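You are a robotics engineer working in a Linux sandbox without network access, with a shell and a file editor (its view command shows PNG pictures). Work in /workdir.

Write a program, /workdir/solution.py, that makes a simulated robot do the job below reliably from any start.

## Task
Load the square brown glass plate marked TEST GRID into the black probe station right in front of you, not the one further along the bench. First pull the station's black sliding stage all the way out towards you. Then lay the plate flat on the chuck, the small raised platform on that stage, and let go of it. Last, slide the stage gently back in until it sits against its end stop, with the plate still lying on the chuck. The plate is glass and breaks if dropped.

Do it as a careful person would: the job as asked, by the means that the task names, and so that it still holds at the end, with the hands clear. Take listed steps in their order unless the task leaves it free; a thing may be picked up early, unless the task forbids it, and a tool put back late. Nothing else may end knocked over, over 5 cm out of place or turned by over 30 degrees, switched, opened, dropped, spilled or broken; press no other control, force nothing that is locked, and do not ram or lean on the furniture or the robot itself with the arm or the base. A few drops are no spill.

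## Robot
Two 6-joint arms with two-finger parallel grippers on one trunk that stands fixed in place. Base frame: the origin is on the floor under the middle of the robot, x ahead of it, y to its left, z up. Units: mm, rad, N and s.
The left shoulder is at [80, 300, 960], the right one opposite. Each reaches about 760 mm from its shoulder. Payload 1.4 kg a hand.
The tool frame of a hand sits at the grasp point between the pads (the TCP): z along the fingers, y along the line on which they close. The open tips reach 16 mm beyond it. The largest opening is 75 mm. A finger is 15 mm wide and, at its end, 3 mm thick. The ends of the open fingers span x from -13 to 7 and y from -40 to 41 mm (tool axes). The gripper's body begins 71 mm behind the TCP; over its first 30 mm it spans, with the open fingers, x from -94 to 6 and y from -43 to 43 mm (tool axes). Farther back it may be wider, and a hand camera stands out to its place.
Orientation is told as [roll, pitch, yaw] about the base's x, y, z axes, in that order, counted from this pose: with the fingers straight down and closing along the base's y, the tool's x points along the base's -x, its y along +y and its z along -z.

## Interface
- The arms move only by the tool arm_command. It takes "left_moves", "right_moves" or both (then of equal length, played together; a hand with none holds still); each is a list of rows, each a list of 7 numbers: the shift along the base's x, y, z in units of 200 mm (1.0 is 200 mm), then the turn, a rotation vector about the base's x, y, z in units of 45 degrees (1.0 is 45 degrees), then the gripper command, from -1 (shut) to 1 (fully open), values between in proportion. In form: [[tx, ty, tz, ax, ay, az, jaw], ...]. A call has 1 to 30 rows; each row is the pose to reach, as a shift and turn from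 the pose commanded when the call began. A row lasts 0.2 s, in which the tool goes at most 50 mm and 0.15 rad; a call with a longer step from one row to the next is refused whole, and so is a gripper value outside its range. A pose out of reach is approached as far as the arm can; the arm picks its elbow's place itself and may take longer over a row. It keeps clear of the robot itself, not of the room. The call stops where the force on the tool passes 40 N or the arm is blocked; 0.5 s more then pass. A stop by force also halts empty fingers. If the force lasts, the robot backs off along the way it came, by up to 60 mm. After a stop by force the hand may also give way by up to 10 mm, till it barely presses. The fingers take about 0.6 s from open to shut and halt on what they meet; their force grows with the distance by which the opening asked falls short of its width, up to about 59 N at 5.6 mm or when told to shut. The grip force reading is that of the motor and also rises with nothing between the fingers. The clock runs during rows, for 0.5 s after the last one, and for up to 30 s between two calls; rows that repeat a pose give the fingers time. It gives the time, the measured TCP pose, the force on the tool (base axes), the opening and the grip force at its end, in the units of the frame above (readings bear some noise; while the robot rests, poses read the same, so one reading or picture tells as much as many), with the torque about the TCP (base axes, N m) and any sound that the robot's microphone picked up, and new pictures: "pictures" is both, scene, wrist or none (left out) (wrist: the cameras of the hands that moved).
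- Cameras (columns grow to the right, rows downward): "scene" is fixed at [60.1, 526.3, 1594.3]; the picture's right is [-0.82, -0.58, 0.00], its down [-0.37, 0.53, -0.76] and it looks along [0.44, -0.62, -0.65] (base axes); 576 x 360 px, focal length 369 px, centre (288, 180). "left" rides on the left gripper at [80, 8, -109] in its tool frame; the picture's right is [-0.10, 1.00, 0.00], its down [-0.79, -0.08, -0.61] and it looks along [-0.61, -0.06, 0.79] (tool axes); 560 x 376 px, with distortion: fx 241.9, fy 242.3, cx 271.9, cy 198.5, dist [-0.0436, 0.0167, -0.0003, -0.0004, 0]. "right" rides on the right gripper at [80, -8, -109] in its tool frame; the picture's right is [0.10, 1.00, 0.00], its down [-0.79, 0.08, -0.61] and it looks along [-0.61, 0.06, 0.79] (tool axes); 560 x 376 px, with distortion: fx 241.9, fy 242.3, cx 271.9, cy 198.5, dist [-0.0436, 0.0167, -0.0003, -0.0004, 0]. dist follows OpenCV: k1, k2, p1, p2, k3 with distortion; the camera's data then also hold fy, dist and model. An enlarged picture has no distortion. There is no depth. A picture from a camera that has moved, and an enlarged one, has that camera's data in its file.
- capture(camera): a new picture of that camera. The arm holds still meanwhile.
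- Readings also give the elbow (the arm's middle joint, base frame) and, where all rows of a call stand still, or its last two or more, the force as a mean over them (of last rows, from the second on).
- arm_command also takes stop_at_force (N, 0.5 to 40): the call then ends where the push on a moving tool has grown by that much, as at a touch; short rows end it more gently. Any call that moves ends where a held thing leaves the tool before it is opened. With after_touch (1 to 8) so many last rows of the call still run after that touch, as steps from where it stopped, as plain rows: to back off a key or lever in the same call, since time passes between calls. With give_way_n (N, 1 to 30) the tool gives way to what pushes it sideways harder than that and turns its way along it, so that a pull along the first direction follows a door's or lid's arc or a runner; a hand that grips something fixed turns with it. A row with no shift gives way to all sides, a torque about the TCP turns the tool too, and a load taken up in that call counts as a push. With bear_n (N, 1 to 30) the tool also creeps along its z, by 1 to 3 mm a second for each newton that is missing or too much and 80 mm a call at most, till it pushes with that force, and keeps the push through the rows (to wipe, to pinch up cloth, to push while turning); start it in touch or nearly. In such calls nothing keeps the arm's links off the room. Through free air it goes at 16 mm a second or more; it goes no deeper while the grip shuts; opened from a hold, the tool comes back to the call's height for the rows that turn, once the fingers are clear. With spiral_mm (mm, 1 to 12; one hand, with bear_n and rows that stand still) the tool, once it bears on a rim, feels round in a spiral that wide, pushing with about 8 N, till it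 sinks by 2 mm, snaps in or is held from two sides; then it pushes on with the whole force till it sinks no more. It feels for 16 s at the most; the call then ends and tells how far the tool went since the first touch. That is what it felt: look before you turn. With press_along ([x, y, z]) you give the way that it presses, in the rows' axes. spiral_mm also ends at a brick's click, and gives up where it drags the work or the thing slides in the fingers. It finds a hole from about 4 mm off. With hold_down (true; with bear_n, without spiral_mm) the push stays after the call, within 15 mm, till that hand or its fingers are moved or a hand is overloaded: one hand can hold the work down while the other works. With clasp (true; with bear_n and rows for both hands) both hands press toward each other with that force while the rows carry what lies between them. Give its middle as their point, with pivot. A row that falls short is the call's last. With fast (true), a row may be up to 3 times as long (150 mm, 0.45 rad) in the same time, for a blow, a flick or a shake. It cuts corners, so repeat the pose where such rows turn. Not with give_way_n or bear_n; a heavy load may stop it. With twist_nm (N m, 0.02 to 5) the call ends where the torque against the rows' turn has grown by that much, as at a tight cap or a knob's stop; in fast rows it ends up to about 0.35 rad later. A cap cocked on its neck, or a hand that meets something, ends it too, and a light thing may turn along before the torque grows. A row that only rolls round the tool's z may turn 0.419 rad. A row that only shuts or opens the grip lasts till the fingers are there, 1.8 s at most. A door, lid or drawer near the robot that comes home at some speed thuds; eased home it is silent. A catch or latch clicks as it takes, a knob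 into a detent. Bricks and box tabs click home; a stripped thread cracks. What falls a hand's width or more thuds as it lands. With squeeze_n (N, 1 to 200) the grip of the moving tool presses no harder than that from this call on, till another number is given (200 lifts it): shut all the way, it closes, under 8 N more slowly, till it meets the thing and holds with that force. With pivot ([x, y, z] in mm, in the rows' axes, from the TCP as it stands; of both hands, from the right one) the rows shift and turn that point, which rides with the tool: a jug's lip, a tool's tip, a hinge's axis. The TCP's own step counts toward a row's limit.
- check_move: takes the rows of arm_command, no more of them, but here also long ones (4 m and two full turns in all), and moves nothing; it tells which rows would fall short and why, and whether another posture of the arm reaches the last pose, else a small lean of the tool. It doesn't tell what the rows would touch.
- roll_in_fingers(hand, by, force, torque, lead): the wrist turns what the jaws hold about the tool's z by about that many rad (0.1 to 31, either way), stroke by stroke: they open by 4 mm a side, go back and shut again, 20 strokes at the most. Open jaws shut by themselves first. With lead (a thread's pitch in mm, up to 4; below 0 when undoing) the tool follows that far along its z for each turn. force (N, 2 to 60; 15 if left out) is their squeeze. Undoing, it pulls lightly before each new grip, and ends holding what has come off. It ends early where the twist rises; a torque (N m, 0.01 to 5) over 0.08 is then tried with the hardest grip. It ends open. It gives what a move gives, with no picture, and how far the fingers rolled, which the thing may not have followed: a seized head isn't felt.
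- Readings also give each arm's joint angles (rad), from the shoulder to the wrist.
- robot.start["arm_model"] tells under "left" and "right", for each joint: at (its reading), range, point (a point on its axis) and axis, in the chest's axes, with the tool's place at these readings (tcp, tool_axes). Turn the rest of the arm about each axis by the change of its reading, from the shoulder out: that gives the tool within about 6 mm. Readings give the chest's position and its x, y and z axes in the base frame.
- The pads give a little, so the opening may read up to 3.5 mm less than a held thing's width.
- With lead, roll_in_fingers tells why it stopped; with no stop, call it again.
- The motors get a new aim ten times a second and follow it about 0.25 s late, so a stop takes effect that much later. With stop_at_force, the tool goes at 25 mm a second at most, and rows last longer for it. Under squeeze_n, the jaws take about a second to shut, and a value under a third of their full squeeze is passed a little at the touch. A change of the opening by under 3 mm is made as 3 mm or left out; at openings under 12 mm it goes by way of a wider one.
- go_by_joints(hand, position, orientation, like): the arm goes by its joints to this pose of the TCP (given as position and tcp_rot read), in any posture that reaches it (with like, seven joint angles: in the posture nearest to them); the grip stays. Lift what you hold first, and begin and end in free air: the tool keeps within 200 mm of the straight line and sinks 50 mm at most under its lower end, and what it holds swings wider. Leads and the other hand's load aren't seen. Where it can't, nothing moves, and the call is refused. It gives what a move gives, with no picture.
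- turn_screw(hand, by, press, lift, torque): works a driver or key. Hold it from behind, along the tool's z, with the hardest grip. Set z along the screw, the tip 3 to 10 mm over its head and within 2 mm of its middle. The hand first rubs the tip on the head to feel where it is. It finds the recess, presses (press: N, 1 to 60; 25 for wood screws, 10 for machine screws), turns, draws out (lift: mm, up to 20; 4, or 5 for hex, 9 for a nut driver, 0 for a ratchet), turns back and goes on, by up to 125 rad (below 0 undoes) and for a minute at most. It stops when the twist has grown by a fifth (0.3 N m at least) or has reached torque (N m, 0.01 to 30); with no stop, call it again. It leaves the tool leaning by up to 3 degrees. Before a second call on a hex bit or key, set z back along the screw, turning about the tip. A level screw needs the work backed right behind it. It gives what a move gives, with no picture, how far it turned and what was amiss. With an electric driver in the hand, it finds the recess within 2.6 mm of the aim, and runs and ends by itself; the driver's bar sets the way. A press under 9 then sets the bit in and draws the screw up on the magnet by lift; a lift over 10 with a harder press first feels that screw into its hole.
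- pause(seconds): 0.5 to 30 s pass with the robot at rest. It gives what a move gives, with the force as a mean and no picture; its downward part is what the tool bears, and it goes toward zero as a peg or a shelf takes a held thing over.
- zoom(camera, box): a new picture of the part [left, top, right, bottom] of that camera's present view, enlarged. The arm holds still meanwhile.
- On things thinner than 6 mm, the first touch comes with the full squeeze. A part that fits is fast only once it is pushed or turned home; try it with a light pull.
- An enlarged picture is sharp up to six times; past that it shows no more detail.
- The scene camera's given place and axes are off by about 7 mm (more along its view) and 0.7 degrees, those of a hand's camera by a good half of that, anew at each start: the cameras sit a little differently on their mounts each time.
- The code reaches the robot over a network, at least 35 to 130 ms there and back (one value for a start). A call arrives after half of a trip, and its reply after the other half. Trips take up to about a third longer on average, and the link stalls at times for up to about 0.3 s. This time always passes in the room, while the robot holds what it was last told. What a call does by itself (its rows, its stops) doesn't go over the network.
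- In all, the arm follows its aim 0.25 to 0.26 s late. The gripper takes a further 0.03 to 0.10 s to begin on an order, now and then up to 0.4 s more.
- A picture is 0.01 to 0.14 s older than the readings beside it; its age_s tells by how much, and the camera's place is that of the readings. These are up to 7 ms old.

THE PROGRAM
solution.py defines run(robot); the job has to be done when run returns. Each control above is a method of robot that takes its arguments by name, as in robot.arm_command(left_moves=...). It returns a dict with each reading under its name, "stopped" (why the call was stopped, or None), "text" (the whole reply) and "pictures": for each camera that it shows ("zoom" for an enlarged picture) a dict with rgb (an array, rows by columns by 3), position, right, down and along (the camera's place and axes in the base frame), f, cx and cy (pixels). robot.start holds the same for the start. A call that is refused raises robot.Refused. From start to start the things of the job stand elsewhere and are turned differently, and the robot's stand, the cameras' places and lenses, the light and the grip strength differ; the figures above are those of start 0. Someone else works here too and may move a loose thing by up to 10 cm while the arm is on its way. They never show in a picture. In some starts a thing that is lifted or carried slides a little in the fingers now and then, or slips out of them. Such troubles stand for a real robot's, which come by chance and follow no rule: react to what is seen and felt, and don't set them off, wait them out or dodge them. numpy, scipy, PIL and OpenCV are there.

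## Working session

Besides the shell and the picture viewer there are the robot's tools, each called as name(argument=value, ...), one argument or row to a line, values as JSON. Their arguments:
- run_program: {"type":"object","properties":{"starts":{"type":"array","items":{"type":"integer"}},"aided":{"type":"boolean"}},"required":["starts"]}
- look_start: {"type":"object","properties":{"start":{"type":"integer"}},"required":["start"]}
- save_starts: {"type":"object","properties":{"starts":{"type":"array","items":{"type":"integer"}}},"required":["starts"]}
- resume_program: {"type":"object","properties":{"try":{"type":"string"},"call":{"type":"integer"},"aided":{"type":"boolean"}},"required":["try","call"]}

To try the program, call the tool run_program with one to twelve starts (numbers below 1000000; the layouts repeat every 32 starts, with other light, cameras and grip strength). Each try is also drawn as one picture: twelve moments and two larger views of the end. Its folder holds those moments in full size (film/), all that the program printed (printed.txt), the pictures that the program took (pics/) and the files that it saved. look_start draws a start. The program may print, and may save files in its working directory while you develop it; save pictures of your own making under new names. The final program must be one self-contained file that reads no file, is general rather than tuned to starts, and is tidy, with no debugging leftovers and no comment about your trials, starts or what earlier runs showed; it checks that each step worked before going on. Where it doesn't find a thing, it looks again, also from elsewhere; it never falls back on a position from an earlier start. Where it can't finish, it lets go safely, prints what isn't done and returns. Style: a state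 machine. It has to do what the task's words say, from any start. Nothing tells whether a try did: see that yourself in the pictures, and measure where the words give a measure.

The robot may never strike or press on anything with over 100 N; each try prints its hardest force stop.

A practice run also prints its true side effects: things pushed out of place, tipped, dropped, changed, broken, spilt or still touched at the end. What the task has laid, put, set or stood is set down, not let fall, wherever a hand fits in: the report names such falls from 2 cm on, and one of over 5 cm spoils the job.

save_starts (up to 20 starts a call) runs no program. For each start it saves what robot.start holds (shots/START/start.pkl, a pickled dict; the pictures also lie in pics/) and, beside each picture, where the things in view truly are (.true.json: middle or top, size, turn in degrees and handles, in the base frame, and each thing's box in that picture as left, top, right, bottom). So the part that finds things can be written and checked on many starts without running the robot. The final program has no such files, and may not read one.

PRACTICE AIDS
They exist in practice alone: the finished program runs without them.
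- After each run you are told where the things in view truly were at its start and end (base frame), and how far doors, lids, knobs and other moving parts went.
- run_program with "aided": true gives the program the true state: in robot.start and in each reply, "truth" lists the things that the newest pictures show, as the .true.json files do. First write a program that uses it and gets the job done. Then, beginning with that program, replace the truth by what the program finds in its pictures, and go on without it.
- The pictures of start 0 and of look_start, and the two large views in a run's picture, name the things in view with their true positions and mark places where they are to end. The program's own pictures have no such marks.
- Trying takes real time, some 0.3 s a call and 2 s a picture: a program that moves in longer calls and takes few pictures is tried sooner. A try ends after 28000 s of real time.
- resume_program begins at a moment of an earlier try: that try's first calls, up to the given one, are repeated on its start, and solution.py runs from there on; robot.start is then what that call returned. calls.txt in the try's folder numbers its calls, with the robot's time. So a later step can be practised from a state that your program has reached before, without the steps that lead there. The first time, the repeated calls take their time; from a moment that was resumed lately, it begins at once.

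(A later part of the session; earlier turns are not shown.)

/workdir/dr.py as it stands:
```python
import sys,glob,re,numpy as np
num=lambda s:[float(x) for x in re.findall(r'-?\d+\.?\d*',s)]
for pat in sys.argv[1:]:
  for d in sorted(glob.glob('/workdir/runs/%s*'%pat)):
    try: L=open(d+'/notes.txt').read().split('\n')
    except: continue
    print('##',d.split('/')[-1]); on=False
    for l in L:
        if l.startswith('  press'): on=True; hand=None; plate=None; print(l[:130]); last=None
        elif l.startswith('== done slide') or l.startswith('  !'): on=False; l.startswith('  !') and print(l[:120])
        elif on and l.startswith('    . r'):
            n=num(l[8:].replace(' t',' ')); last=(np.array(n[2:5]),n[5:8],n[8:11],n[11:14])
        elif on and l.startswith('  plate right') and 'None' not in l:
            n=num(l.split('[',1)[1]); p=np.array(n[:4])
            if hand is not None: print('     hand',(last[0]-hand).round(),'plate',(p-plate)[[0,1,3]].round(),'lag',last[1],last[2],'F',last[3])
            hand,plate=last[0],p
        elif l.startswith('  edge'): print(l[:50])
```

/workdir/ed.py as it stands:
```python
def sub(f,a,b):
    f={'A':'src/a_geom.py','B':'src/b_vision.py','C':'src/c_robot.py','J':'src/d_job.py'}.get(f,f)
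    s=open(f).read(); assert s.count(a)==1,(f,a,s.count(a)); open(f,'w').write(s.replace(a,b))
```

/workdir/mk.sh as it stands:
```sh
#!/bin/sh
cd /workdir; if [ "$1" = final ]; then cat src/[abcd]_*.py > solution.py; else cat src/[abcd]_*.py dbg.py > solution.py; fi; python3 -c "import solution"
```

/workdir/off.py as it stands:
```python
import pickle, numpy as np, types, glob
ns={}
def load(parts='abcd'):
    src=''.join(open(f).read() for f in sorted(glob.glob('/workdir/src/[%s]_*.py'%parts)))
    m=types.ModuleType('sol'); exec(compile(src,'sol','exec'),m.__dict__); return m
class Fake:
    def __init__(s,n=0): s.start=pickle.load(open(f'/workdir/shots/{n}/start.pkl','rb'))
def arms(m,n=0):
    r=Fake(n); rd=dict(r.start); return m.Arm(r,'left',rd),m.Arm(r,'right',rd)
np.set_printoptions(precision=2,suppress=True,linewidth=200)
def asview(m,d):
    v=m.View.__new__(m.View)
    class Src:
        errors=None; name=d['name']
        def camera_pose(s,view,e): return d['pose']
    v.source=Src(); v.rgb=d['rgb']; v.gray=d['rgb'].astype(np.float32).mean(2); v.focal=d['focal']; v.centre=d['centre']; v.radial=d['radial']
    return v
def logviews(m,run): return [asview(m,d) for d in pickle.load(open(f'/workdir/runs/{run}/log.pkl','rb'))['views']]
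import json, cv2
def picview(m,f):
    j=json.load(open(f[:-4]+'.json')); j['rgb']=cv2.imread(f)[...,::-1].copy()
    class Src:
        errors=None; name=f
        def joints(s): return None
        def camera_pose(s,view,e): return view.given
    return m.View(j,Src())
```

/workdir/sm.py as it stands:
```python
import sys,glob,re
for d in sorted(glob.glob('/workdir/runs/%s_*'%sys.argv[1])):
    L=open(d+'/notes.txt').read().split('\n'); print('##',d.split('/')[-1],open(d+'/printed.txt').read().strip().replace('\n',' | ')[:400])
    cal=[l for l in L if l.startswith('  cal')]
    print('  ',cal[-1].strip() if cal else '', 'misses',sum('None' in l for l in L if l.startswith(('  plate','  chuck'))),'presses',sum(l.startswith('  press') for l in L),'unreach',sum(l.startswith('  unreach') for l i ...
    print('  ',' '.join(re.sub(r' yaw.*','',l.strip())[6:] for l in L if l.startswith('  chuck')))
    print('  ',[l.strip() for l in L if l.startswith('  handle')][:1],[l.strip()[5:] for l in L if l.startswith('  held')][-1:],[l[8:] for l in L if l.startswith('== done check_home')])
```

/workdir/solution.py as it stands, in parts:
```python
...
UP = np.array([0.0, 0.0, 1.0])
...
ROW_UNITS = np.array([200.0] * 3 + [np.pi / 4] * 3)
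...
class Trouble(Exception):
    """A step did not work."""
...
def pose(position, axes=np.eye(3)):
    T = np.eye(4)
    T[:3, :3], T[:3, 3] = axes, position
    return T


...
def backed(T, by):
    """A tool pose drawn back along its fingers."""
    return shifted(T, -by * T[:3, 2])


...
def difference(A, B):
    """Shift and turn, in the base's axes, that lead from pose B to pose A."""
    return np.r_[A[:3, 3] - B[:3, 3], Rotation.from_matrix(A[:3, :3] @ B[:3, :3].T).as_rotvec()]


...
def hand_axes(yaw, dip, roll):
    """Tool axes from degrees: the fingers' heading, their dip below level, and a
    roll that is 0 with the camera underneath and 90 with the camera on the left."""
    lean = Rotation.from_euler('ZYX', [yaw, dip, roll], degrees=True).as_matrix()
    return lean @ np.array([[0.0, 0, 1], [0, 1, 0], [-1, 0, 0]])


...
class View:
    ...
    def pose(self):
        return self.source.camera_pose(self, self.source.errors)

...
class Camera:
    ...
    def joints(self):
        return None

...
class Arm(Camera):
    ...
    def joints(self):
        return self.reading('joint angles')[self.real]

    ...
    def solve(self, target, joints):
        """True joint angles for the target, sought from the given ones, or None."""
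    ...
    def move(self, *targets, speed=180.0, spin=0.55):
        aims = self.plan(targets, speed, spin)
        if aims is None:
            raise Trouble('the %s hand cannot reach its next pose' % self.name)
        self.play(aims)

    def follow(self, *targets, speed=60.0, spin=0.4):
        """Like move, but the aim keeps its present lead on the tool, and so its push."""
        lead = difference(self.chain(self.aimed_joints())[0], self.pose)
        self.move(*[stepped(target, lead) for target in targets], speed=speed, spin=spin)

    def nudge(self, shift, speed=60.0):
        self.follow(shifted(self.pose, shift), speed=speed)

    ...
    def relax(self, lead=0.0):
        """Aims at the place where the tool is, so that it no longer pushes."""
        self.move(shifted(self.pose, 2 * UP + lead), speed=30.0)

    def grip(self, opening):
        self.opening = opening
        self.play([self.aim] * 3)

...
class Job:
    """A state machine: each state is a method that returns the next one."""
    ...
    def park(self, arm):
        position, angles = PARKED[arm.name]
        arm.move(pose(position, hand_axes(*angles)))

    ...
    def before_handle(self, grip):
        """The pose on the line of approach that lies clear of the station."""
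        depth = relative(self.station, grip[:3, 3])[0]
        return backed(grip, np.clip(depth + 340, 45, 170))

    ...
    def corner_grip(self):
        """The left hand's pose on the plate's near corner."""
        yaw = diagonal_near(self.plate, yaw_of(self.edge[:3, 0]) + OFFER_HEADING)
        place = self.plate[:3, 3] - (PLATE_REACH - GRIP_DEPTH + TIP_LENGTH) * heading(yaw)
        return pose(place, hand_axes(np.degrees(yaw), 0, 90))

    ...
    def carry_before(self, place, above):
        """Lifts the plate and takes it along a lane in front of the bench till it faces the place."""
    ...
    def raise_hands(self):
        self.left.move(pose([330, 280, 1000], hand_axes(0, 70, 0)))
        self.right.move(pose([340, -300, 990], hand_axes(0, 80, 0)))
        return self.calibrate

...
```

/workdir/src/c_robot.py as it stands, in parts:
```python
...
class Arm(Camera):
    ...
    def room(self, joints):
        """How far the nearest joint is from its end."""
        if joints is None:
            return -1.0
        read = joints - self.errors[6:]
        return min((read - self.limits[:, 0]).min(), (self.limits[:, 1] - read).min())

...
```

```bash
cd /workdir; python3 sm.py 018; python3 dr.py 018 | cut -c1-130;  for r in 018_start5 018_start18; do sed -n '/done check_laid/,$p' runs/$r/notes.txt | cut -c1-125 | tail -n 21|head -17; done
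```

```text
## 018_start18 Done.
   cal 49 [0, 0, 0, 0, 0, 0, 0, 0, 0, 0] misses 0 presses 1 unreach 0
   left v12 [ 815.6   -4.6 1098.3] left v13 [ 627.8   -5.8 1101.1] right v28 [ 628.2  -14.4 1106.4]
   ['handle [712.    8.9 996.9] dip 19'] ['[ 0.6  1.8 84.4] normal [-0.2  1.2]'] ['check_home t184 out -1.9 [1.  0.8 2.4]']
## 018_start4 Done.
   cal 39 [0, 0, 0, 0, 0, 0, 0, 0, 0, 0] misses 0 presses 2 unreach 0
   left v12 [ 814.5   39.1 1098.6] left v13 [ 626.    41.6 1098.8] right v35 [ 627.3   35.  1107.4]
   ['handle [711.2  52.9 997.8] dip 25'] ['[ 4.4  5.2 83.2] normal [0.5 0.8]'] ['check_home t195 out -1.6 [1.1 1.  1.5]']
## 018_start5 Done.
   cal 20 [0, 0, 0, 0, 0, 0, 0, 0, 0] misses 8 presses 2 unreach 0
   left v20 [ 798.3    0.5 1100.6] left v21 [ 609.9   -1.3 1103. ] right v43 [ 609.1   -8.7 1108.5]
   ['handle [694.8  12.9 999.6] dip 23'] ['[ 2.3  1.9 79.6] normal [-0.3  0.2]'] ['check_home t211 out -1.7 [0.6 0.3 1.4]']
## 018_start6 Done.
   cal 50 [0, 0, 0, 0, 0, 0, 0, 0, 0, 0] misses 0 presses 5 unreach 1
   left v12 [ 802.3   35.9 1104.7] left v13 [ 615.1   37.9 1105.8] right v55 [ 616.3   35.8 1106.7]
   ['handle [ 699.1   49.7 1004. ] dip 28'] ['[10.2  0.5 79.2] normal [0.4 1. ]'] ['check_home t260 out -2.3 [ 0.3 -0.2  0.8]']
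## 018_start18
  edge [ 505.4 -359.5  899.8] yaw -0.2 tilt [0. 0.
  edge [ 506.8 -360.1  899.4] yaw 0.3 tilt [0. 0.]
  press [ 633.9 -359.9  918.3] 72.0 yaw -14 dip 52 [-98.  109.6   0. ] 24.0 9
     hand [  0.  -0. -14.] plate [ 2. -1.  0.] lag [-13.0, 3.6, -23.0] [0.9, 4.0, 0.1] F [6.1, -0.1, 5.1]
     hand [-89. 105.  -2.] plate [-88. 107.  22.] lag [-21.9, 7.5, -20.8] [0.8, 5.9, 1.3] F [4.9, -1.7, 3.6]
     hand [-9.  6.  0.] plate [-7.  5.  0.] lag [-23.8, 4.9, -20.9] [0.7, 6.1, 0.5] F [5.5, -0.9, 4.0]
  edge [ 504.9 -249.7  899.9] yaw 0.3 tilt [0. 0.]
## 018_start4
  edge [ 503.8 -316.9  899.4] yaw 0.1 tilt [0. 0.]
  edge [ 503.3 -316.3  898.7] yaw 0.1 tilt [0. 0.]
  press [ 631.8 -315.6  917.6] 72.0 yaw 20 dip 52 [-99.1  66.2   0. ] -34.0 9
     hand [ -0.  -3. -18.] plate [ 0. -3. -0.] lag [-9.9, -1.9, -21.4] [-0.5, 3.1, 0.1] F [5.0, -1.2, 5.9]
     hand [-87.  65.  -1.] plate [-65.  62.  -4.] lag [-22.8, 2.0, -20.3] [-0.5, 6.0, 0.9] F [2.2, -1.2, 2.0]
     hand [-12. -23.  -0.] plate [-12. -26.  -8.] lag [-23.1, -9.3, -19.8] [-0.9, 5.8, -1.1] F [1.4, 2.2, 1.7]
  edge [ 504.  -279.1  899.8] yaw -0.4 tilt [0. 0.
  press [ 553.6 -279.   918.7] 72.0 yaw 13 dip 52 [-19.8  29.2   0. ] -22.0 9
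     hand [  2.  -2. -17.] plate [ 3. -2. -1.] lag [-12.9, -1.3, -19.6] [-0.2, 3.7, 0.1] F [3.1, 0.3, 5.6]
     hand [-15.  26.  -0.] plate [-8. 24. -9.] lag [-17.9, 3.5, -19.2] [-0.4, 5.0, 0.9] F [-1.6, -2.5, 2.8]
     hand [-6. -4. -0.] plate [-6. -4. -3.] lag [-20.4, 2.0, -19.1] [-0.6, 5.6, 0.1] F [-0.7, -2.1, 0.1]
     hand [-2. -3. -0.] plate [-2. -3. -1.] lag [-20.6, -3.2, -18.9] [-0.9, 5.6, -0.7] F [2.4, 0.1, 1.9]
  edge [ 503.7 -262.3  900. ] yaw 0.1 tilt [0. 0.]
## 018_start5
  edge [ 489.2 -219.3  902. ] yaw 0.8 tilt [0. 0.]
  edge [ 488.9 -220.2  902.3] yaw 0.3 tilt [0. 0.]
  press [ 549.5 -219.9  921.2] 72.0 yaw 0 dip 52 [-31.   -0.2  -0. ] 0.0 9
     hand [  2.   1. -20.] plate [3. 1. 0.] lag [-12.0, -0.4, -19.4] [-0.2, 3.4, 0.1] F [2.8, -0.5, 5.9]
     hand [-23.  -0.   0.] plate [-20.  -0.  -2.] lag [-20.0, -0.3, -19.7] [-0.2, 4.9, 0.0] F [5.2, 0.0, 2.5]
     hand [-11. -39.  -0.] plate [  -4.  -35. -351.] lag [-16.0, 5.4, -19.2] [-0.1, 4.7, 1.6] F [0.4, -1.2, 2.5]
  edge [ 490.1 -256.1  902.6] yaw 0.3 tilt [0. 0.]
  press [ 529.2 -256.3  921.5] 72.0 yaw -13 dip 52 [-9.5  6.1  0. ] 23.0 9
     hand [  3.   2. -18.] plate [4. 1. 0.] lag [-12.1, 2.1, -18.9] [0.4, 3.2, 0.5] F [5.1, 0.0, 5.1]
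     hand [-3. -2. -0.] plate [ 2. -1. 13.] lag [-17.6, 6.6, -18.9] [0.4, 4.7, 1.8] F [1.7, -1.3, 3.2]
     hand [-8.  4.  0.] plate [-3.  5.  2.] lag [-20.1, 5.9, -19.1] [0.2, 5.2, 1.7] F [3.7, -0.1, 2.7]
     hand [-3. -2. -0.] plate [-2. -2.  1.] lag [-19.8, -2.8, -19.0] [0.1, 5.4, -0.1] F [5.7, 2.1, 2.3]
  edge [ 490.  -250.8  902.7] yaw 0.3 tilt [0. 0.]
## 018_start6
  edge [ 492.7 -127.6  899.3] yaw -0.4 tilt [0. 0.
  edge [ 492.1 -128.9  900.1] yaw -0.9 tilt [0. 0.
  press [ 552.6 -129.3  919. ] 72.0 yaw 19 dip 52 [-31.    0.5  -0. ] 0.0 9
     hand [  3.   0. -17.] plate [2. 2. 1.] lag [-11.4, -4.0, -20.0] [-1.2, 3.1, 0.0] F [3.2, 1.3, 4.2]
     hand [-22.   0.  -0.] plate [-18.   1.   0.] lag [-20.1, -3.8, -20.2] [-1.7, 5.0, 0.2] F [6.2, 1.3, 3.4]
     hand [-13.   0.   0.] plate [-10.   0.   1.] lag [-20.4, -4.0, -20.2] [-1.7, 4.7, 0.3] F [4.9, 0.4, 3.2]
  edge [ 493.7 -128.6  899.7] yaw -0.4 tilt [0. 0.
  press [ 529.4 -128.9  918.6] 72.0 yaw -3 dip 52 [ -6.6 -86.4   0. ] 38.0 9
     hand [ -1.   2. -18.] plate [-1.  2.  0.] lag [-9.8, -1.1, -20.1] [-0.5, 2.9, 0.2] F [1.9, 1.7, 6.2]
     hand [ -2. -91.  -0.] plate [ 11. -86.   8.] lag [-14.6, -1.1, -20.2] [-0.6, 4.7, 0.6] F [-6.6, -0.8, 0.3]
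     hand [-3. -7. -0.] plate [-1. -4. -0.] lag [-13.3, -9.4, -20.0] [-1.0, 4.7, -1.1] F [-1.7, 2.9, 1.9]
  edge [ 492.1 -216.2  900.2] yaw -0.4 tilt [0. 0.
  press [ 538.7 -217.1  919.1] 72.0 yaw -18 dip 52 [-17.   -0.2   0. ] 29.0 9
     hand [  1.   2. -19.] plate [2. 1. 1.] lag [-10.9, 1.8, -19.6] [0.3, 3.4, 0.2] F [3.4, 2.3, 6.9]
     hand [-10.  -8.  -0.] plate [ 0. -6. 13.] lag [-18.3, 7.9, -19.6] [0.7, 4.9, 1.7] F [5.1, -0.4, 3.2]
     hand [ -9. -13.   1.] plate [-1. -9. -0.] lag [-19.6, -3.7, -20.6] [-0.3, 5.4, -0.4] F [4.6, 0.1, 2.7]
     hand [-2. -3.  0.] plate [ 0. -2.  0.] lag [-19.8, -8.7, -20.6] [-1.1, 5.6, -1.1] F [3.5, 2.8, 3.2]
  edge [ 491.7 -230.4  900. ] yaw -0.4 tilt [0. 0.
  press [ 539.3 -231.   918.9] 72.0 yaw -10 dip 52 [-18.   -0.2   0. ] 16.0 9
     hand [  2.   1. -19.] plate [2. 0. 0.] lag [-11.7, 1.3, -19.8] [0.1, 3.3, 0.2] F [3.1, 0.7, 6.0]
     hand [-9. -6. -0.] plate [-2. -6.  4.] lag [-20.1, 6.8, -19.7] [0.4, 5.0, 1.7] F [0.0, -1.3, 3.2]
     hand [-14.  -1.   0.] plate [-5.  1.  1.] lag [-22.2, 5.9, -20.3] [0.3, 5.7, 1.5] F [5.6, -0.8, 1.7]
     hand [-3.  0. -0.] plate [-1. -1.  0.] lag [-21.0, 0.3, -19.9] [0.2, 5.6, 0.7] F [4.3, 0.1, 2.8]
  edge [ 491.8 -235.2  900.5] yaw -0.4 tilt [0. 0.
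  press [ 533.5 -235.7  919.4] 72.0 yaw -7 dip 52 [-12.   -0.2   0. ] 10.0 9
     hand [ -0.   0. -18.] plate [1. 1. 0.] lag [-9.7, 1.0, -19.3] [0.1, 3.0, 0.1] F [3.2, 0.3, 6.6]
     hand [-4. -4.  0.] plate [ 2. -4.  1.] lag [-17.7, 4.7, -19.5] [0.2, 4.6, 1.3] F [6.1, -0.1, 4.6]
     hand [-9. -1. -0.] plate [-2. -0.  0.] lag [-21.7, 3.8, -19.4] [0.2, 5.3, 1.3] F [3.5, -0.7, 2.9]
     hand [-8. -7.  1.] plate [-3. -5.  0.] lag [-19.5, -6.6, -20.2] [-0.8, 5.3, -1.0] F [4.6, 2.6, 2.5]
  edge [ 491.8 -240.9  900.4] yaw -0.4 tilt [0. 0.
    . l 2 t193 [ 682.8   13.1 1002.9] lag [ 4.   0.2 -9.5] [ 0.8  0.7 -0.5] F [-10.2   6.   -0.9] gap 9.7 52.2 
    . l 2 t194 [ 686.5   13.3 1002.7] lag [ 3.7  0.  -9.2] [ 0.8  0.7 -0.7] F [-11.6   6.5  -0.5] gap 9.7 53.1 
    . l 2 t195 [ 689.5   13.2 1002.9] lag [ 4.3  0.2 -9.4] [ 0.8  0.7 -0.8] F [-12.2   6.4  -1. ] gap 9.7 52.8 
    . l 2 t196 [ 693.4   13.  1003.3] lag [ 3.8  0.4 -9.8] [ 0.9  0.7 -0.8] F [-2.4 -0.1  1. ] gap 9.7 53.9 
    . l 2 t197 [ 695.8   12.9 1003.3] lag [ 5.   0.5 -9.7] [ 0.7  0.6 -0.8] F [-9.8  5.7 -0.6] gap 9.7 52.7 
    . l 2 t198 [ 699.8   12.4 1003.1] lag [ 4.5  1.  -9.5] [ 0.7  0.6 -0.8] F [-13.7   6.4  -1.9] gap 9.7 53.2 
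    . l 2 t199 [ 701.4   12.2 1003.2] lag [ 6.3  1.4 -9.6] [ 0.6  0.3 -0.8] F [-13.5   5.4  -0.6] gap 9.7 52.7 
    . l 2 t200 [ 703.2   11.5 1004.1] lag [  7.7   2.2 -10.3] [ 0.4 -0.3 -0.8] F [-6.4  1.   1.2] gap 9.7 52.7 
  creep True {'step': 3.5, 'stall': 4.0, 'free': 12.2, 'most': 30.2}
    . l 3 t201 [ 703.9   10.7 1005.4] lag [3.3 0.8 0.8] [ 0.1 -0.3 -0.1] F [-14.2   8.   -4. ] gap 9.7 52.8 
    . l 3 t203 [ 706.    10.5 1013.1] lag [ 1.5  0.8 -7.1] [ 0.6  0.8 -0.1] F [-8.1  5.1 -2.2] gap 44.7 0.1 
    . l 3 t204 [679.4  20.3 990.8] lag [-0.6 -1.7 34.1] [-2.2 -4.3  0.2] F [14.6 -8.5  0.4] gap 44.9 1.0 
    . l 8 t206 [ 530.8   53.2 1055.1] lag [-3.8  1.7  3.5] [-0.7 -0.7  0.2] F [ 5.8 -3.3  1.2] gap 44.7 0.1 
== done push_stage t206 out -5.6 [0.6 0.3 1.4]
    . l 9 t209 [ 423.6  117.6 1323.7] lag [-3.8  2.7  6.2] [ 0.  -0.7  0.3] F [ 2.9 -0.5  2. ] gap 44.7 0.0 
  plate left v49 [ 800.7   -0.3 1102.8] yaw -174.2 tilt [ 0.4 -0.4] 
    . l 7 t211 [ 340.1  199.8 1129.6] lag [-0.1  0.3  0.5] [-0.5 -0.1 -0.2] F [ 0.3 -3.  -0.7] gap 44.7 0.0 
    . l 2 t163 [522.5   9.9 997. ] lag [ 3.4 -0.9 -0.4] [-0.2 -0.1  0. ] F [-5.8  4.9 -0.6] gap 44.8 0.2 
    . l 3 t164 [ 524.2    8.9 1001.5] lag [ 1.8 -0.  -4.9] [ 0.4  0.6 -0.1] F [-4.2  3.2 -0.2] gap 9.8 51.2 
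    . l 20 t169 [ 700.5   10.1 1002.2] lag [ 3.5 -2.  -5.6] [ 0.  -0.1 -1. ] F [-12.2   6.1   0. ] gap 9.8 50.5 
    . l 2 t170 [ 704.1   10.5 1002.2] lag [ 3.4 -2.3 -5.6] [ 0.  -0.1 -1. ] F [-10.2   4.4  -0.5] gap 9.8 51.2 
    . l 2 t171 [ 707.8   10.6 1002.2] lag [ 3.2 -2.5 -5.6] [ 0.  -0.2 -1.2] F [-11.    5.7   0.2] gap 9.8 51.0 
    . l 2 t172 [ 710.9   10.2 1001.9] lag [ 3.5 -2.2 -5.3] [ 0.  -0.2 -1.2] F [-17.3  10.8  -0.8] gap 9.8 50.8 
    . l 2 t173 [ 714.2   10.3 1002.2] lag [ 3.7 -2.2 -5.6] [-0.1 -0.3 -1.3] F [-12.4   6.5  -0.5] gap 9.8 50.6 
    . l 2 t174 [ 714.7   10.5 1001.9] lag [ 6.7 -2.4 -5.3] [-0.4 -1.2 -1.3] F [-15.2   7.3  -0.6] gap 9.8 50.3 
  creep True {'step': 3.5, 'stall': 4.0, 'free': 7.7, 'most': 25.7}
    . l 2 t175 [ 714.2   10.9 1003. ] lag [ 4.4 -0.5  0.9] [-0.2 -0.9 -0.4] F [-13.7   8.1  -4. ] gap 9.8 51.1 
    . l 3 t176 [ 716.9    9.9 1008.4] lag [ 1.8  0.5 -4.5] [ 0.6  0.2 -0.2] F [-7.9  4.3 -0.5] gap 44.8 0.0 
    . l 3 t178 [ 693.    18.8 1012.1] lag [-2.1 -1.9  7.3] [-0.1 -0.6 -0.3] F [ 9.  -5.4  1.1] gap 44.8 0.1 
    . l 8 t180 [ 538.2   55.3 1062.6] lag [-2.4 -0.4  3.7] [-0.6 -0.4  0.2] F [ 4.2 -3.4 -0.4] gap 44.8 0.1 
== done push_stage t180 out -0.5 [1.  0.8 2.4]
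    . l 9 t182 [ 424.8  119.2 1324.5] lag [-4.8  0.9  5.4] [ 0.1 -0.5  0.3] F [-0.1  1.8 -4.9] gap 44.8 0.1 
  plate left v34 [ 818.4   -5.4 1099.7] yaw 94.8 tilt [ 0.4 -0.5] 
    . l 7 t184 [ 340.4  197.5 1134.2] lag [-0.3  2.5 -4.2] [-0.2  0.8  0.2] F [ 0.  -3.5  3.6] gap 44.8 0.1 
```

```bash
cd /workdir && python3 - <<'E'
from ed import sub
sub('J','''            self.out -= (left.pose[:3, 3] - start) @ self.station[:3, 0]
            left.relax(lead=4 * way)
            left.grip(45.0)
        left.nudge(30 * (0.2 * UP - grip[:3, 2]))
        left.move(self.before_handle(pose(left.pose[:3, 3], grip[:3, :3])), speed=110)
''','''            grip = pose(left.pose[:3, 3], grip[:3, :3])
            self.out -= (grip[:3, 3] - start) @ self.station[:3, 0]
            left.relax(lead=4 * way)
            left.grip(45.0)
        for gap in (4, 10, 18, 30):
            left.follow(backed(grip, gap))
        left.move(self.before_handle(grip), speed=110)
''')
sub('J','''            self.park(self.right)
            self.carry_before(self.plate, 35)
''','''            self.held = np.linalg.inv(self.corner_grip()) @ self.plate
            self.park(self.right)
            self.carry_before(self.plate, 35)
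''')
sub('J','self.troubles = (Trouble, robot.Refused)','self.troubles = (Trouble, robot.Refused, cv2.error, ValueError)')
E
./mk.sh; cat >> solution.py <<'E'
def _bad(self): raise Trouble('forced')
_bad.__name__ = 'lay_plate'
Job.lay_plate = _bad
E
```

```text
(no output)
```

run_program(
  starts=[20],
)

```text
start 20: the program ran to its end; ended at 231 s after 174 calls; force stops 0; side effects: none; picture: runs/019_start20/film.png
truly, at the start (base frame, mm): probe station 2 stage middle [759.0, 90.0, 1009.0], slid to 0.0 (shut 0.0, open 190.0); photomask middle [517.0, -317.0, 901.0], turned -27.0 degrees; probe station 2 chuck top [760.0, 90.0, 1105.0], turned -90.0 degrees; breakdown tester lead middle [511.0, 267.0, 918.0]; ohmmeter lead middle [528.0, 298.0, 981.0]; probe station 2 vacuum switch middle [557.0, 215.0, 977.0], turned to -0.0 degrees (shut 0.0, open 50.0); breakdown tester range knob middle [563.0, 400.0, 947.0], turned to 0.0 degrees (shut 0.0, open 180.0); breakdown tester run button middle [570.0, 448.0, 952.0], slid to -0.0 (shut 0.0, open 4.0); ohmmeter range knob middle [568.0, 400.0, 1047.0], turned to 0.0 degrees (shut 0.0, open 180.0); ohmmeter run button middle [575.0, 448.0, 1052.0], slid to -0.0 (shut 0.0, open 4.0); breakdown tester middle [710.0, 460.0, 950.0], turned -90.0 degrees; probe station 2 ring light switch middle [557.0, -37.0, 977.0], turned to -0.0 degrees (shut 0.0, open 50.0); ohmmeter middle [715.0, 460.0, 1050.0], turned -90.0 degrees
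truly, at the end (base frame, mm): probe station 2 stage middle [569.0, 90.0, 1009.0], slid to 190.0 (shut 0.0, open 190.0); photomask middle [486.0, -254.0, 901.0], turned -62.0 degrees; probe station 2 chuck top [570.0, 90.0, 1105.0], turned -90.0 degrees; probe station 2 ring light switch middle [557.0, -37.0, 977.0], turned to -0.0 degrees (shut 0.0, open 50.0); computer mouse middle [570.0, -690.0, 919.0], turned -10.0 degrees; capacitance meter power switch middle [562.0, -783.0, 944.0], turned to -0.0 degrees (shut 0.0, open 50.0); lab stool middle [570.0, -80.0, 333.0], turned -110.0 degrees; computer monitor middle [770.0, -415.0, 1133.0], turned -90.0 degrees
truly, parts that move: probe station 2 stage slides from 0 (shut) to 190 (open) mm: 0 at the start, 0 to 190 on the way, 190 at the end; probe station 2 vacuum switch turns from 0 (shut) to 50 (open) degrees: -0 at the start, -0 to -0 on the way, -0 at the end; breakdown tester range knob turns from 0 (shut) to 180 (open) degrees: 0 at the start, 0 to 0 on the way, 0 at the end; breakdown tester run button slides from 0 (shut) to 4 (open) mm: -0 at the start, -0 to -0 on the way, -0 at the end; ohmmeter range knob turns from 0 (shut) to 180 (open) degrees: 0 at the start, 0 to 0 on the way, 0 at the end; ohmmeter run button slides from 0 (shut) to 4 (open) mm: -0 at the start, -0 to -0 on the way, -0 at the end; probe station 2 ring light switch turns from 0 (shut) to 50 (open) degrees: -0 at the start, -0 to -0 on the way, -0 at the end; probe station 2 probe lift lever turns from 0 (shut) to 36 (open) degrees: 36 at the start, 36 to 36 on the way, 36 at the end
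slide_plate: the plate is no longer where it was
take_plate: the left hand was stopped: left hand out of reach, approached as far as the arm can
take_plate: the left hand was stopped: left hand out of reach, approached as far as the arm can
take_plate: the left hand was stopped: left hand out of reach, approached as far as the arm can
take_plate: the left hand was stopped: left hand out of reach, approached as far as the arm can
while letting go: the left hand was stopped: left hand out of reach, approached as far as the arm can
Not done: lay the plate on the chuck; slide the stage home
```

```bash
cd /workdir && python3 dr.py 019 | cut -c1-130 | head -30; n=$(grep -n 'done find_edge' runs/019_start20/notes.txt | tail -1 | cut -d: -f1); tail -n +$((n-3)) runs/019_start20/notes.txt | cut -c1-140 | head -60; tail -3 runs/019_start20/notes.txt; tail -22 runs/019_start20/calls.txt | cut -c1-200
```

```text
## 019_start20
  edge [ 463.4 -313.6  897.8] yaw 0.4 tilt [0. 0.]
  edge [ 463.8 -312.6  896.8] yaw 0.4 tilt [0. 0.]
  press [ 533.8 -311.5  915.7] 72.0 yaw 24 dip 52 [-40.9  62.4   0. ] -40.0 9
  ! slide_plate Trouble('the plate is no longer where it was')
  edge [ 464.4 -371.2  897.8] yaw 0.4 tilt [0. 0.]
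  press [ 587.9 -369.7  916.8] 72.0 yaw 25 dip 52 [-94.8 120.6   0. ] -41.0 9
     hand [ -1.  -3. -19.] plate [-1. -3. -0.] lag [-9.5, -0.9, -18.7] [-0.7, 2.7, 0.3] F [5.2, -1.0, 6.0]
     hand [-84. 119.  -2.] plate [-68. 113. -21.] lag [-22.8, 5.1, -16.5] [-0.2, 5.4, 1.4] F [6.0, -0.8, 3.2]
     hand [-10. -11.   0.] plate [ -9. -13.  -7.] lag [-22.5, -4.7, -16.8] [-0.5, 5.5, -0.2] F [3.1, 1.6, 2.7]
     hand [-1. -2. -0.] plate [-2. -2. -0.] lag [-23.4, -4.7, -16.7] [-0.7, 5.7, -0.2] F [-1.5, -0.2, 1.2]
     hand [-0. -1.  0.] plate [-1. -1. -0.] lag [-25.0, -4.9, -16.8] [-0.9, 5.9, -0.6] F [3.2, 1.2, 3.3]
  edge [ 464.6 -274.1  897.7] yaw 0.4 tilt [0. 0.]
  press [ 508.8 -273.6  916.6] 72.0 yaw 8 dip 52 [-14.7  24.    0. ] -13.0 9
     hand [  4.  -1. -21.] plate [ 7. -1.  0.] lag [-16.3, 0.3, -17.6] [-0.3, 3.7, 0.5] F [3.7, 1.2, 6.5]
     hand [-9. 20. -0.] plate [-10.  19.  -9.] lag [-22.8, 4.7, -16.7] [-0.1, 5.4, 1.3] F [-0.3, -2.5, 2.3]
     hand [-5.  6.  0.] plate [-4.  6.  0.] lag [-23.0, 4.0, -16.8] [-0.2, 5.2, 1.5] F [4.5, -0.8, 3.0]
  edge [ 464.1 -250.5  898.2] yaw 0.4 tilt [0. 0.]
  ! play Trouble('the left hand was stopped: left hand out of reach, approached as far as the arm can')
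  ! take_plate Trouble('the left hand was stopped: left hand out of reach, approached as far as the arm can')
  edge [ 464.8 -248.9  897.8] yaw 0.4 tilt [0. 0.]
  ! play Trouble('the left hand was stopped: left hand out of reach, approached as far as the arm can')
  ! take_plate Trouble('the left hand was stopped: left hand out of reach, approached as far as the arm can')
  edge [ 464.7 -249.3  897.9] yaw 0.4 tilt [0. 0.]
  ! play Trouble('the left hand was stopped: left hand out of reach, approached as far as the arm can')
  ! take_plate Trouble('the left hand was stopped: left hand out of reach, approached as far as the arm can')
  edge [ 464.9 -248.9  897.8] yaw 0.4 tilt [0. 0.]
  ! play Trouble('the left hand was stopped: left hand out of reach, approached as far as the arm can')
  ! take_plate Trouble('the left hand was stopped: left hand out of reach, approached as far as the arm can')
  ! play Trouble('the left hand was stopped: left hand out of reach, approached as far as the arm can')
  plate right v52 [ 501.9 -248.7  899.8] yaw -61.7 tilt [ 0.1 -0.2] 
  capture right v53
  edge [ 464.9 -248.9  897.8] yaw 0.4 tilt [0. 0.]
== done find_edge t211 out 190.0 
    . r 22 t217 [ 370.1 -341.8 1040.1] lag [ 0.   1.7 -0.3] [ 1.1 -1.  -0.7] F [ 2.1 -3.1  1.9] gap 75.0 0.0 
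  plate right v54 [ 500.6 -248.8  899. ] yaw -62.2 tilt [0.1 0.2] 
    . l 10 t220 [ 331.7 -122.7 1027.4] lag [-1.9 -7.3 -7.4] [ 0.3  0.3 -0.5] F [-1.5  8.6 -2.4] gap 45.0 0.0 
  plate left v55 [ 498.6 -252.7  898. ] yaw -62.2 tilt [ 0.3 -0. ] 
    . l 8 t222 [ 375.3 -212.1  905.5] lag [ 2.1 -3.4 -7.5] [0.1 0.1 0.4] F [-2.9  7.   3.8] gap 45.0 0.0 
  ! play Trouble('the left hand was stopped: left hand out of reach, approached as far as the arm can')
  ! take_plate Trouble('the left hand was stopped: left hand out of reach, approached as far as the arm can')
    . r 1 t224 [ 368.6 -340.9 1042.2] lag [ 1.5 -1.  -0.4] [ 0.2 -0.3 -0.4] F [-1.7  1.7 -1.1] gap 75.0 0.2 
    . r 3 t225 [ 368.7 -340.9 1042.3] lag [ 1.4 -1.  -0.5] [ 0.2 -0.3 -0.4] F [-0.8  1.2 -1.3] gap 75.0 0.1 
    . r 16 t228 [ 329.5 -519.7 1079. ] lag [ 0.5 -0.3  1. ] [ 0.1 -0.  -0. ] F [ 0.4  0.9 -0.2] gap 75.0 0.1 
    . l 1 t229 [ 381.6 -214.2  903.1] lag [0.3 0.2 1.9] [0. 0. 0.] F [-2.1  4.6  2.1] gap 45.0 0.0 
    . l 3 t230 [ 381.6 -214.2  903.1] lag [0.3 0.2 1.9] [0. 0. 0.] F [-0.9  3.3  1.5] gap 45.0 0.0 
  ! play Trouble('the left hand was stopped: left hand out of reach, approached as far as the arm can')
  ! give_up Trouble('the left hand was stopped: left hand out of reach, approached as far as the arm can')
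errors left [ 1.5 -0.6 -4.4] [-0.2 -0.2 -0.2 -0.9  0.5 -0.1  0.6  1.6 -0.8]
errors right [ 3.9 -5.2 -7. ] [ 0.1  0.2  0.1  1.2 -0.3  0.6 -4.1  1.7  0.4]
errors scene [-12.2   1.9 -17.1] [-0.6 -1.  -0.5]
errors left [ 1.5 -0.6 -4.4] [-0.2 -0.2 -0.2 -0.9  0.5 -0.1  0.6  1.6 -0.8]
errors right [ 3.9 -5.2 -7. ] [ 0.1  0.2  0.1  1.2 -0.3  0.6 -4.1  1.7  0.4]
errors scene [-12.2   1.9 -17.1] [-0.6 -1.  -0.5]
153 197.8 s arm_command
154 198.6 s arm_command
155 199.8 s arm_command
156 203.5 s arm_command
157 204.3 s arm_command
158 205.5 s arm_command
159 208.9 s arm_command
160 211.3 s arm_command
161 211.3 s zoom
162 211.6 s capture
163 216.7 s arm_command
164 216.7 s zoom
165 219.5 s arm_command
166 219.5 s zoom
167 221.8 s arm_command
168 222.7 s arm_command
169 223.5 s arm_command
170 224.7 s arm_command
171 228.4 s arm_command
172 229.2 s arm_command
173 230.3 s arm_command
174 231.3 s arm_command
```

```bash
cd /workdir && cat src/[abcd]_*.py > solution.py && cat >> solution.py <<'E'
def run(robot):
    import pickle
    j = Job(robot); L = j.left
    j.raise_hands(); j.park(j.right); j.park(L)
    L.move(pose([330, -130, 1020], hand_axes(-30, 30, 90)))
    out = {}; shown = 0
    for yaw in (-8, -15, -22, -30, -38):
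        for y in (-240, -210, -180, -150, -120):
            for x in (320, 340, 360, 380, 400):
                T = pose([x, y, 903], hand_axes(yaw, 0, 90))
                r = robot.check_move(left_moves=[[float(v) for v in difference(T, L.aim) / ROW_UNITS] + [0.2]])
                q = L.solve(T, L.joints())
                out[yaw, y, x] = (r, q)
    pickle.dump(out, open('probe.pkl', 'wb'))
E
```

```text
(no output)
```

run_program(
  starts=[20],
)

```text
start 20: the program ran to its end; ended at 19 s after 130 calls; force stops 0; side effects: none; picture: runs/020_start20/film.png
truly, at the start (base frame, mm): probe station 2 stage middle [759.0, 90.0, 1009.0], slid to 0.0 (shut 0.0, open 190.0); photomask middle [517.0, -317.0, 901.0], turned -27.0 degrees; probe station 2 chuck top [760.0, 90.0, 1105.0], turned -90.0 degrees; breakdown tester lead middle [511.0, 267.0, 918.0]; ohmmeter lead middle [528.0, 298.0, 981.0]; probe station 2 vacuum switch middle [557.0, 215.0, 977.0], turned to -0.0 degrees (shut 0.0, open 50.0); breakdown tester range knob middle [563.0, 400.0, 947.0], turned to 0.0 degrees (shut 0.0, open 180.0); breakdown tester run button middle [570.0, 448.0, 952.0], slid to -0.0 (shut 0.0, open 4.0); ohmmeter range knob middle [568.0, 400.0, 1047.0], turned to 0.0 degrees (shut 0.0, open 180.0); ohmmeter run button middle [575.0, 448.0, 1052.0], slid to -0.0 (shut 0.0, open 4.0); breakdown tester middle [710.0, 460.0, 950.0], turned -90.0 degrees; probe station 2 ring light switch middle [557.0, -37.0, 977.0], turned to -0.0 degrees (shut 0.0, open 50.0); ohmmeter middle [715.0, 460.0, 1050.0], turned -90.0 degrees
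truly, at the end (base frame, mm): probe station 2 stage middle [759.0, 90.0, 1009.0], slid to 0.0 (shut 0.0, open 190.0); photomask middle [517.0, -317.0, 901.0], turned -27.0 degrees; probe station 2 chuck top [760.0, 90.0, 1105.0], turned -90.0 degrees; probe station 2 ring light switch middle [557.0, -37.0, 977.0], turned to -0.0 degrees (shut 0.0, open 50.0); computer mouse middle [570.0, -690.0, 919.0], turned -10.0 degrees; capacitance meter power switch middle [562.0, -783.0, 944.0], turned to -0.0 degrees (shut 0.0, open 50.0); probe station 2 vacuum switch middle [557.0, 215.0, 977.0], turned to -0.0 degrees (shut 0.0, open 50.0); computer monitor middle [770.0, -415.0, 1133.0], turned -90.0 degrees; breakdown tester lead middle [511.0, 267.0, 918.0]
truly, parts that move: probe station 2 stage slides from 0 (shut) to 190 (open) mm: 0 at the start, 0 to 0 on the way, 0 at the end; probe station 2 vacuum switch turns from 0 (shut) to 50 (open) degrees: -0 at the start, -0 to -0 on the way, -0 at the end; breakdown tester range knob turns from 0 (shut) to 180 (open) degrees: 0 at the start, 0 to 0 on the way, 0 at the end; breakdown tester run button slides from 0 (shut) to 4 (open) mm: -0 at the start, -0 to -0 on the way, -0 at the end; ohmmeter range knob turns from 0 (shut) to 180 (open) degrees: 0 at the start, 0 to 0 on the way, 0 at the end; ohmmeter run button slides from 0 (shut) to 4 (open) mm: -0 at the start, -0 to -0 on the way, -0 at the end; probe station 2 ring light switch turns from 0 (shut) to 50 (open) degrees: -0 at the start, -0 to -0 on the way, -0 at the end; capacitance meter power switch turns from 0 (shut) to 50 (open) degrees: -0 at the start, -0 to -0 on the way, -0 at the end
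```

```bash
cd /workdir && python3 - <<'E'
from off import *
import re
m=load(); L,R=arms(m)
o=pickle.load(open('runs/020_start20/probe.pkl','rb'))
print({k:str(v)[:300] for k,v in o[-8,-240,320][0].items()}); print({k:str(v)[:200] for k,v in o[-38,-120,400][0].items()})
good=[];bad=[]
for yaw in (-8,-15,-22,-30,-38):
    print('yaw',yaw)
    for y in (-240,-210,-180,-150,-120):
        row=[]
        for x in (320,340,360,380,400):
            r,q=o[yaw,y,x]; t=r['text']; ok='short' not in t or 'no row' in t.lower()
            row.append('%s%5.2f'%('ok ' if ok else 'XX ',L.room(q)))
        print(y,' | '.join(row))
E
```

```text
{'stopped': 'None', 'text': 'every row is in reach', 'every row is in reach': '', 'pictures': '{}'}
{'stopped': 'None', 'text': 'every row is in reach', 'every row is in reach': '', 'pictures': '{}'}
yaw -8
-240 ok  0.26 | ok  0.30 | ok  0.33 | ok  0.36 | ok  0.40
-210 ok  0.27 | ok  0.31 | ok  0.34 | ok  0.38 | ok  0.41
-180 ok  0.28 | ok  0.32 | ok  0.36 | ok  0.39 | ok  0.43
-150 ok  0.29 | ok  0.33 | ok  0.37 | ok  0.41 | ok  0.45
-120 ok  0.30 | ok  0.33 | ok  0.34 | ok  0.36 | ok  0.39
yaw -15
-240 ok  0.39 | ok  0.42 | ok  0.46 | ok  0.49 | ok  0.49
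-210 ok  0.40 | ok  0.44 | ok  0.47 | ok  0.49 | ok  0.49
-180 ok  0.41 | ok  0.45 | ok  0.47 | ok  0.49 | ok  0.49
-150 ok  0.34 | ok  0.36 | ok  0.37 | ok  0.39 | ok  0.41
-120 ok  0.25 | ok  0.26 | ok  0.28 | ok  0.30 | ok  0.32
yaw -22
-240 ok  0.49 | ok  0.49 | ok  0.49 | ok  0.49 | ok  0.49
-210 ok  0.47 | ok  0.49 | ok  0.49 | ok  0.49 | ok  0.49
-180 ok  0.37 | ok  0.39 | ok  0.40 | ok  0.42 | ok  0.45
-150 ok  0.28 | ok  0.29 | ok  0.31 | ok  0.33 | ok  0.35
-120 ok  0.18 | ok  0.20 | ok  0.22 | ok  0.24 | ok  0.26
yaw -30
-240 ok  0.49 | ok  0.49 | ok  0.49 | ok  0.49 | ok  0.49
-210 ok  0.40 | ok  0.41 | ok  0.43 | ok  0.45 | ok  0.47
-180 ok  0.30 | ok  0.31 | ok  0.33 | ok  0.35 | ok  0.38
-150 ok  0.21 | ok  0.22 | ok  0.24 | ok  0.26 | ok  0.29
-120 ok  0.12 | ok  0.13 | ok  0.15 | ok  0.17 | ok  0.20
yaw -38
-240 ok  0.43 | ok  0.44 | ok  0.46 | ok  0.48 | ok  0.49
-210 ok  0.33 | ok  0.34 | ok  0.36 | ok  0.38 | ok  0.41
-180 ok  0.23 | ok  0.25 | ok  0.27 | ok  0.29 | ok  0.32
-150 ok  0.14 | ok  0.16 | ok  0.18 | ok  0.20 | ok  0.23
-120 ok  0.05 | ok  0.07 | ok  0.09 | ok  0.12 | ok  0.15
```

```bash
cd /workdir && n=$(grep -n 'out of reach' runs/019_start20/notes.txt | head -1 | cut -d: -f1); sed -n "$((n-8)),$((n+42))p" runs/019_start20/notes.txt | cut -c1-140; sed -n 100,135p runs/019_start20/calls.txt | tr '\n' ';'
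```

```text
  capture right v41
  edge [ 464.1 -250.5  898.2] yaw 0.4 tilt [0. 0.]
== done find_edge t137 out 190.0 
    . r 22 t142 [ 371.4 -341.7 1036.4] lag [-1.3  1.7  3.4] [-0.  -0.6 -0.2] F [ 3.6 -2.6  2.2] gap 75.0 0.1 
  plate right v42 [ 500.5 -248.9  899.1] yaw -62.2 tilt [0.1 0.3] 
    . l 10 t145 [ 331.4 -125.9 1020.1] lag [-1.5 -4.  -0. ] [ 0.3 -0.1 -0.9] F [-2.6  7.1 -1.9] gap 45.0 0.1 
  plate left v43 [ 498.9 -251.6  897.5] yaw -62.1 tilt [ 0.2 -0.1] 
    . l 8 t148 [ 375.  -216.5  902.4] lag [ 2.8  2.  -4.8] [ 0.2 -0.5  0.3] F [-3.   6.   2.7] gap 45.0 0.0 
  ! play Trouble('the left hand was stopped: left hand out of reach, approached as far as the arm can')
  ! take_plate Trouble('the left hand was stopped: left hand out of reach, approached as far as the arm can')
    . r 1 t149 [ 370.6 -341.5 1035.7] lag [ 0.5 -0.2  2.4] [-0.3 -0.3 -0.1] F [-0.5  2.3  0.1] gap 75.0 0.1 
    . r 3 t150 [ 370.6 -341.6 1035.8] lag [ 0.5 -0.1  2.3] [-0.3 -0.3 -0.1] F [-2.   3.4 -0.8] gap 75.0 0.0 
    . r 16 t154 [ 332.4 -519.4 1078. ] lag [-2.3 -0.5  1.7] [-0.9 -0.5  0.6] F [ 1.8 -2.7  2.3] gap 75.0 0.1 
    . l 1 t155 [ 376.9 -215.1  902.4] lag [ 0.2 -0.1  1.3] [ 0.2  0.5 -0. ] F [0.2 1.  0. ] gap 45.0 0.0 
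    . l 3 t156 [ 377.2 -215.   902.2] lag [-0.1 -0.2  1.5] [ 0.2  0.4 -0. ] F [-1.   4.   1.7] gap 45.0 0.1 
    . l 14 t159 [ 344.3  199.1 1122.5] lag [-4.4  1.   7.4] [ 0.3  0.2 -0.3] F [-0.5 -1.2 -3.3] gap 45.0 0.1 
== done recover t159 out 190.0 
    . r 9 t162 [ 397.2 -303.2 1090.2] lag [2.8 3.  0. ] [0.4 1.  0.3] F [-3.3  0.1 -3.1] gap 75.0 0.0 
  plate right v44 [ 501.8 -248.7  899.8] yaw -61.7 tilt [ 0.1 -0.2] 
  capture right v45
  edge [ 464.8 -248.9  897.8] yaw 0.4 tilt [0. 0.]
== done find_edge t162 out 190.0 
    . r 22 t167 [ 368.8 -342.3 1038.6] lag [1.3 2.1 1.2] [ 1.1 -0.8 -0.7] F [ 2.2 -2.3  1.7] gap 75.0 0.0 
  plate right v46 [ 500.5 -249.   898.9] yaw -62.2 tilt [0.1 0.3] 
    . l 10 t170 [ 327.8 -122.4 1023.5] lag [ 2.  -7.6 -3.4] [-0.   0.6 -0.5] F [-1.7  8.1 -2.2] gap 45.0 0.0 
  plate left v47 [ 499.3 -252.   898. ] yaw -62.1 tilt [ 0.2 -0.1] 
    . l 8 t172 [ 372.3 -214.5  904.7] lag [ 5.8 -0.5 -6.6] [-0.   0.1  0.2] F [-2.8  7.2  3.4] gap 45.0 0.1 
  ! play Trouble('the left hand was stopped: left hand out of reach, approached as far as the arm can')
  ! take_plate Trouble('the left hand was stopped: left hand out of reach, approached as far as the arm can')
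    . r 1 t174 [ 366.3 -342.7 1038.9] lag [2.3 0.3 1.3] [ 0.2 -0.5 -0.2] F [-1.1  4.2 -3.3] gap 75.0 0.1 
    . r 3 t175 [ 366.3 -342.7 1039. ] lag [2.3 0.3 1.2] [ 0.2 -0.5 -0.2] F [-0.9  2.5 -2.8] gap 75.0 0.0 
    . r 16 t179 [ 328.4 -521.3 1078.9] lag [1.5 1.2 1. ] [ 0.  -0.1 -0.1] F [1.4 0.1 0. ] gap 75.0 0.1 
    . l 1 t180 [ 375.7 -213.9  903.5] lag [-0.4  0.1  1.9] [ 0. -0. -0.] F [-1.1  2.4  1.3] gap 45.0 0.0 
    . l 3 t181 [ 375.8 -213.9  903.4] lag [-0.5  0.1  2. ] [ 0. -0. -0.] F [-1.6  1.8  0.7] gap 45.0 0.0 
    . l 14 t184 [ 341.4  198.5 1124.1] lag [-1.4  1.5  5.8] [-0.3  0.1  0.2] F [-1.4 -1.2 -4.4] gap 45.0 0.0 
== done recover t184 out 190.0 
    . r 8 t186 [ 398.5 -302.1 1092.8] lag [ 1.4  2.  -2.5] [0.3 1.1 0.3] F [-4.4  1.1 -4.3] gap 75.0 0.0 
  plate right v48 [ 501.7 -249.   899.9] yaw -61.8 tilt [ 0.1 -0.2] 
  capture right v49
  edge [ 464.7 -249.3  897.9] yaw 0.4 tilt [0. 0.]
== done find_edge t186 out 190.0 
    . r 22 t192 [ 370.9 -341.4 1040.2] lag [-0.7  1.3 -0.1] [ 0.9 -0.8 -0.1] F [ 1.7 -2.1  1.9] gap 75.0 0.1 
  plate right v50 [ 500.5 -249.   899.2] yaw -62.2 tilt [0.1 0.2] 
    . l 10 t195 [ 332.2 -123.6 1022.8] lag [-2.4 -6.3 -2.8] [ 0.2  0.1 -0.5] F [-0.4  1.2  1.2] gap 45.0 0.0 
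  plate left v51 [ 498.8 -251.5  897.1] yaw -62.1 tilt [ 0.3 -0.2] 
    . l 8 t197 [ 376.4 -213.   903.3] lag [ 1.2 -1.3 -6.1] [ 0.2 -0.5  0.2] F [-1.2  2.6  1.5] gap 45.0 0.2 
  ! play Trouble('the left hand was stopped: left hand out of reach, approached as far as the arm can')
  ! take_plate Trouble('the left hand was stopped: left hand out of reach, approached as far as the arm can')
    . r 1 t199 [ 369.6 -341.  1040.7] lag [ 1.2 -0.5  1.1] [ 0.1 -0.6 -0.2] F [-0.3  2.  -2.1] gap 75.0 0.0 
    . r 3 t200 [ 369.6 -341.  1040.8] lag [ 1.2 -0.5  1.1] [ 0.1 -0.6 -0.2] F [-1.1  1.4 -2.4] gap 75.0 0.0 
    . r 16 t204 [ 331.2 -520.  1079.5] lag [-1.2  0.1  0.4] [-0.1  0.2  0.2] F [ 3.8 -3.   4. ] gap 75.0 0.0 
100 119.0 s arm_command;101 121.2 s arm_command;102 121.3 s zoom;103 121.5 s capture;104 123.4 s arm_command;105 124.2 s arm_command;106 124.2 s zoom;107 126.4 s arm_command;108 126.5 s zoom;109 129.0 s arm_command;110 129.0 s zoom;111 131.4 s arm_command;112 131.4 s zoom;113 133.4 s arm_command;114 134.8 s arm_command;115 137.0 s arm_command;116 137.0 s zoom;117 137.3 s capture;118 142.4 s arm_command;119 142.5 s zoom;120 145.2 s arm_command;121 145.3 s zoom;122 147.6 s arm_command;123 148.4 s arm_command;124 149.2 s arm_command;125 150.3 s arm_command;126 154.1 s arm_command;127 154.9 s arm_command;128 156.1 s arm_command;129 159.4 s arm_command;130 161.8 s arm_command;131 161.9 s zoom;132 162.1 s capture;133 167.2 s arm_command;134 167.2 s zoom;135 170.1 s arm_command;
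```

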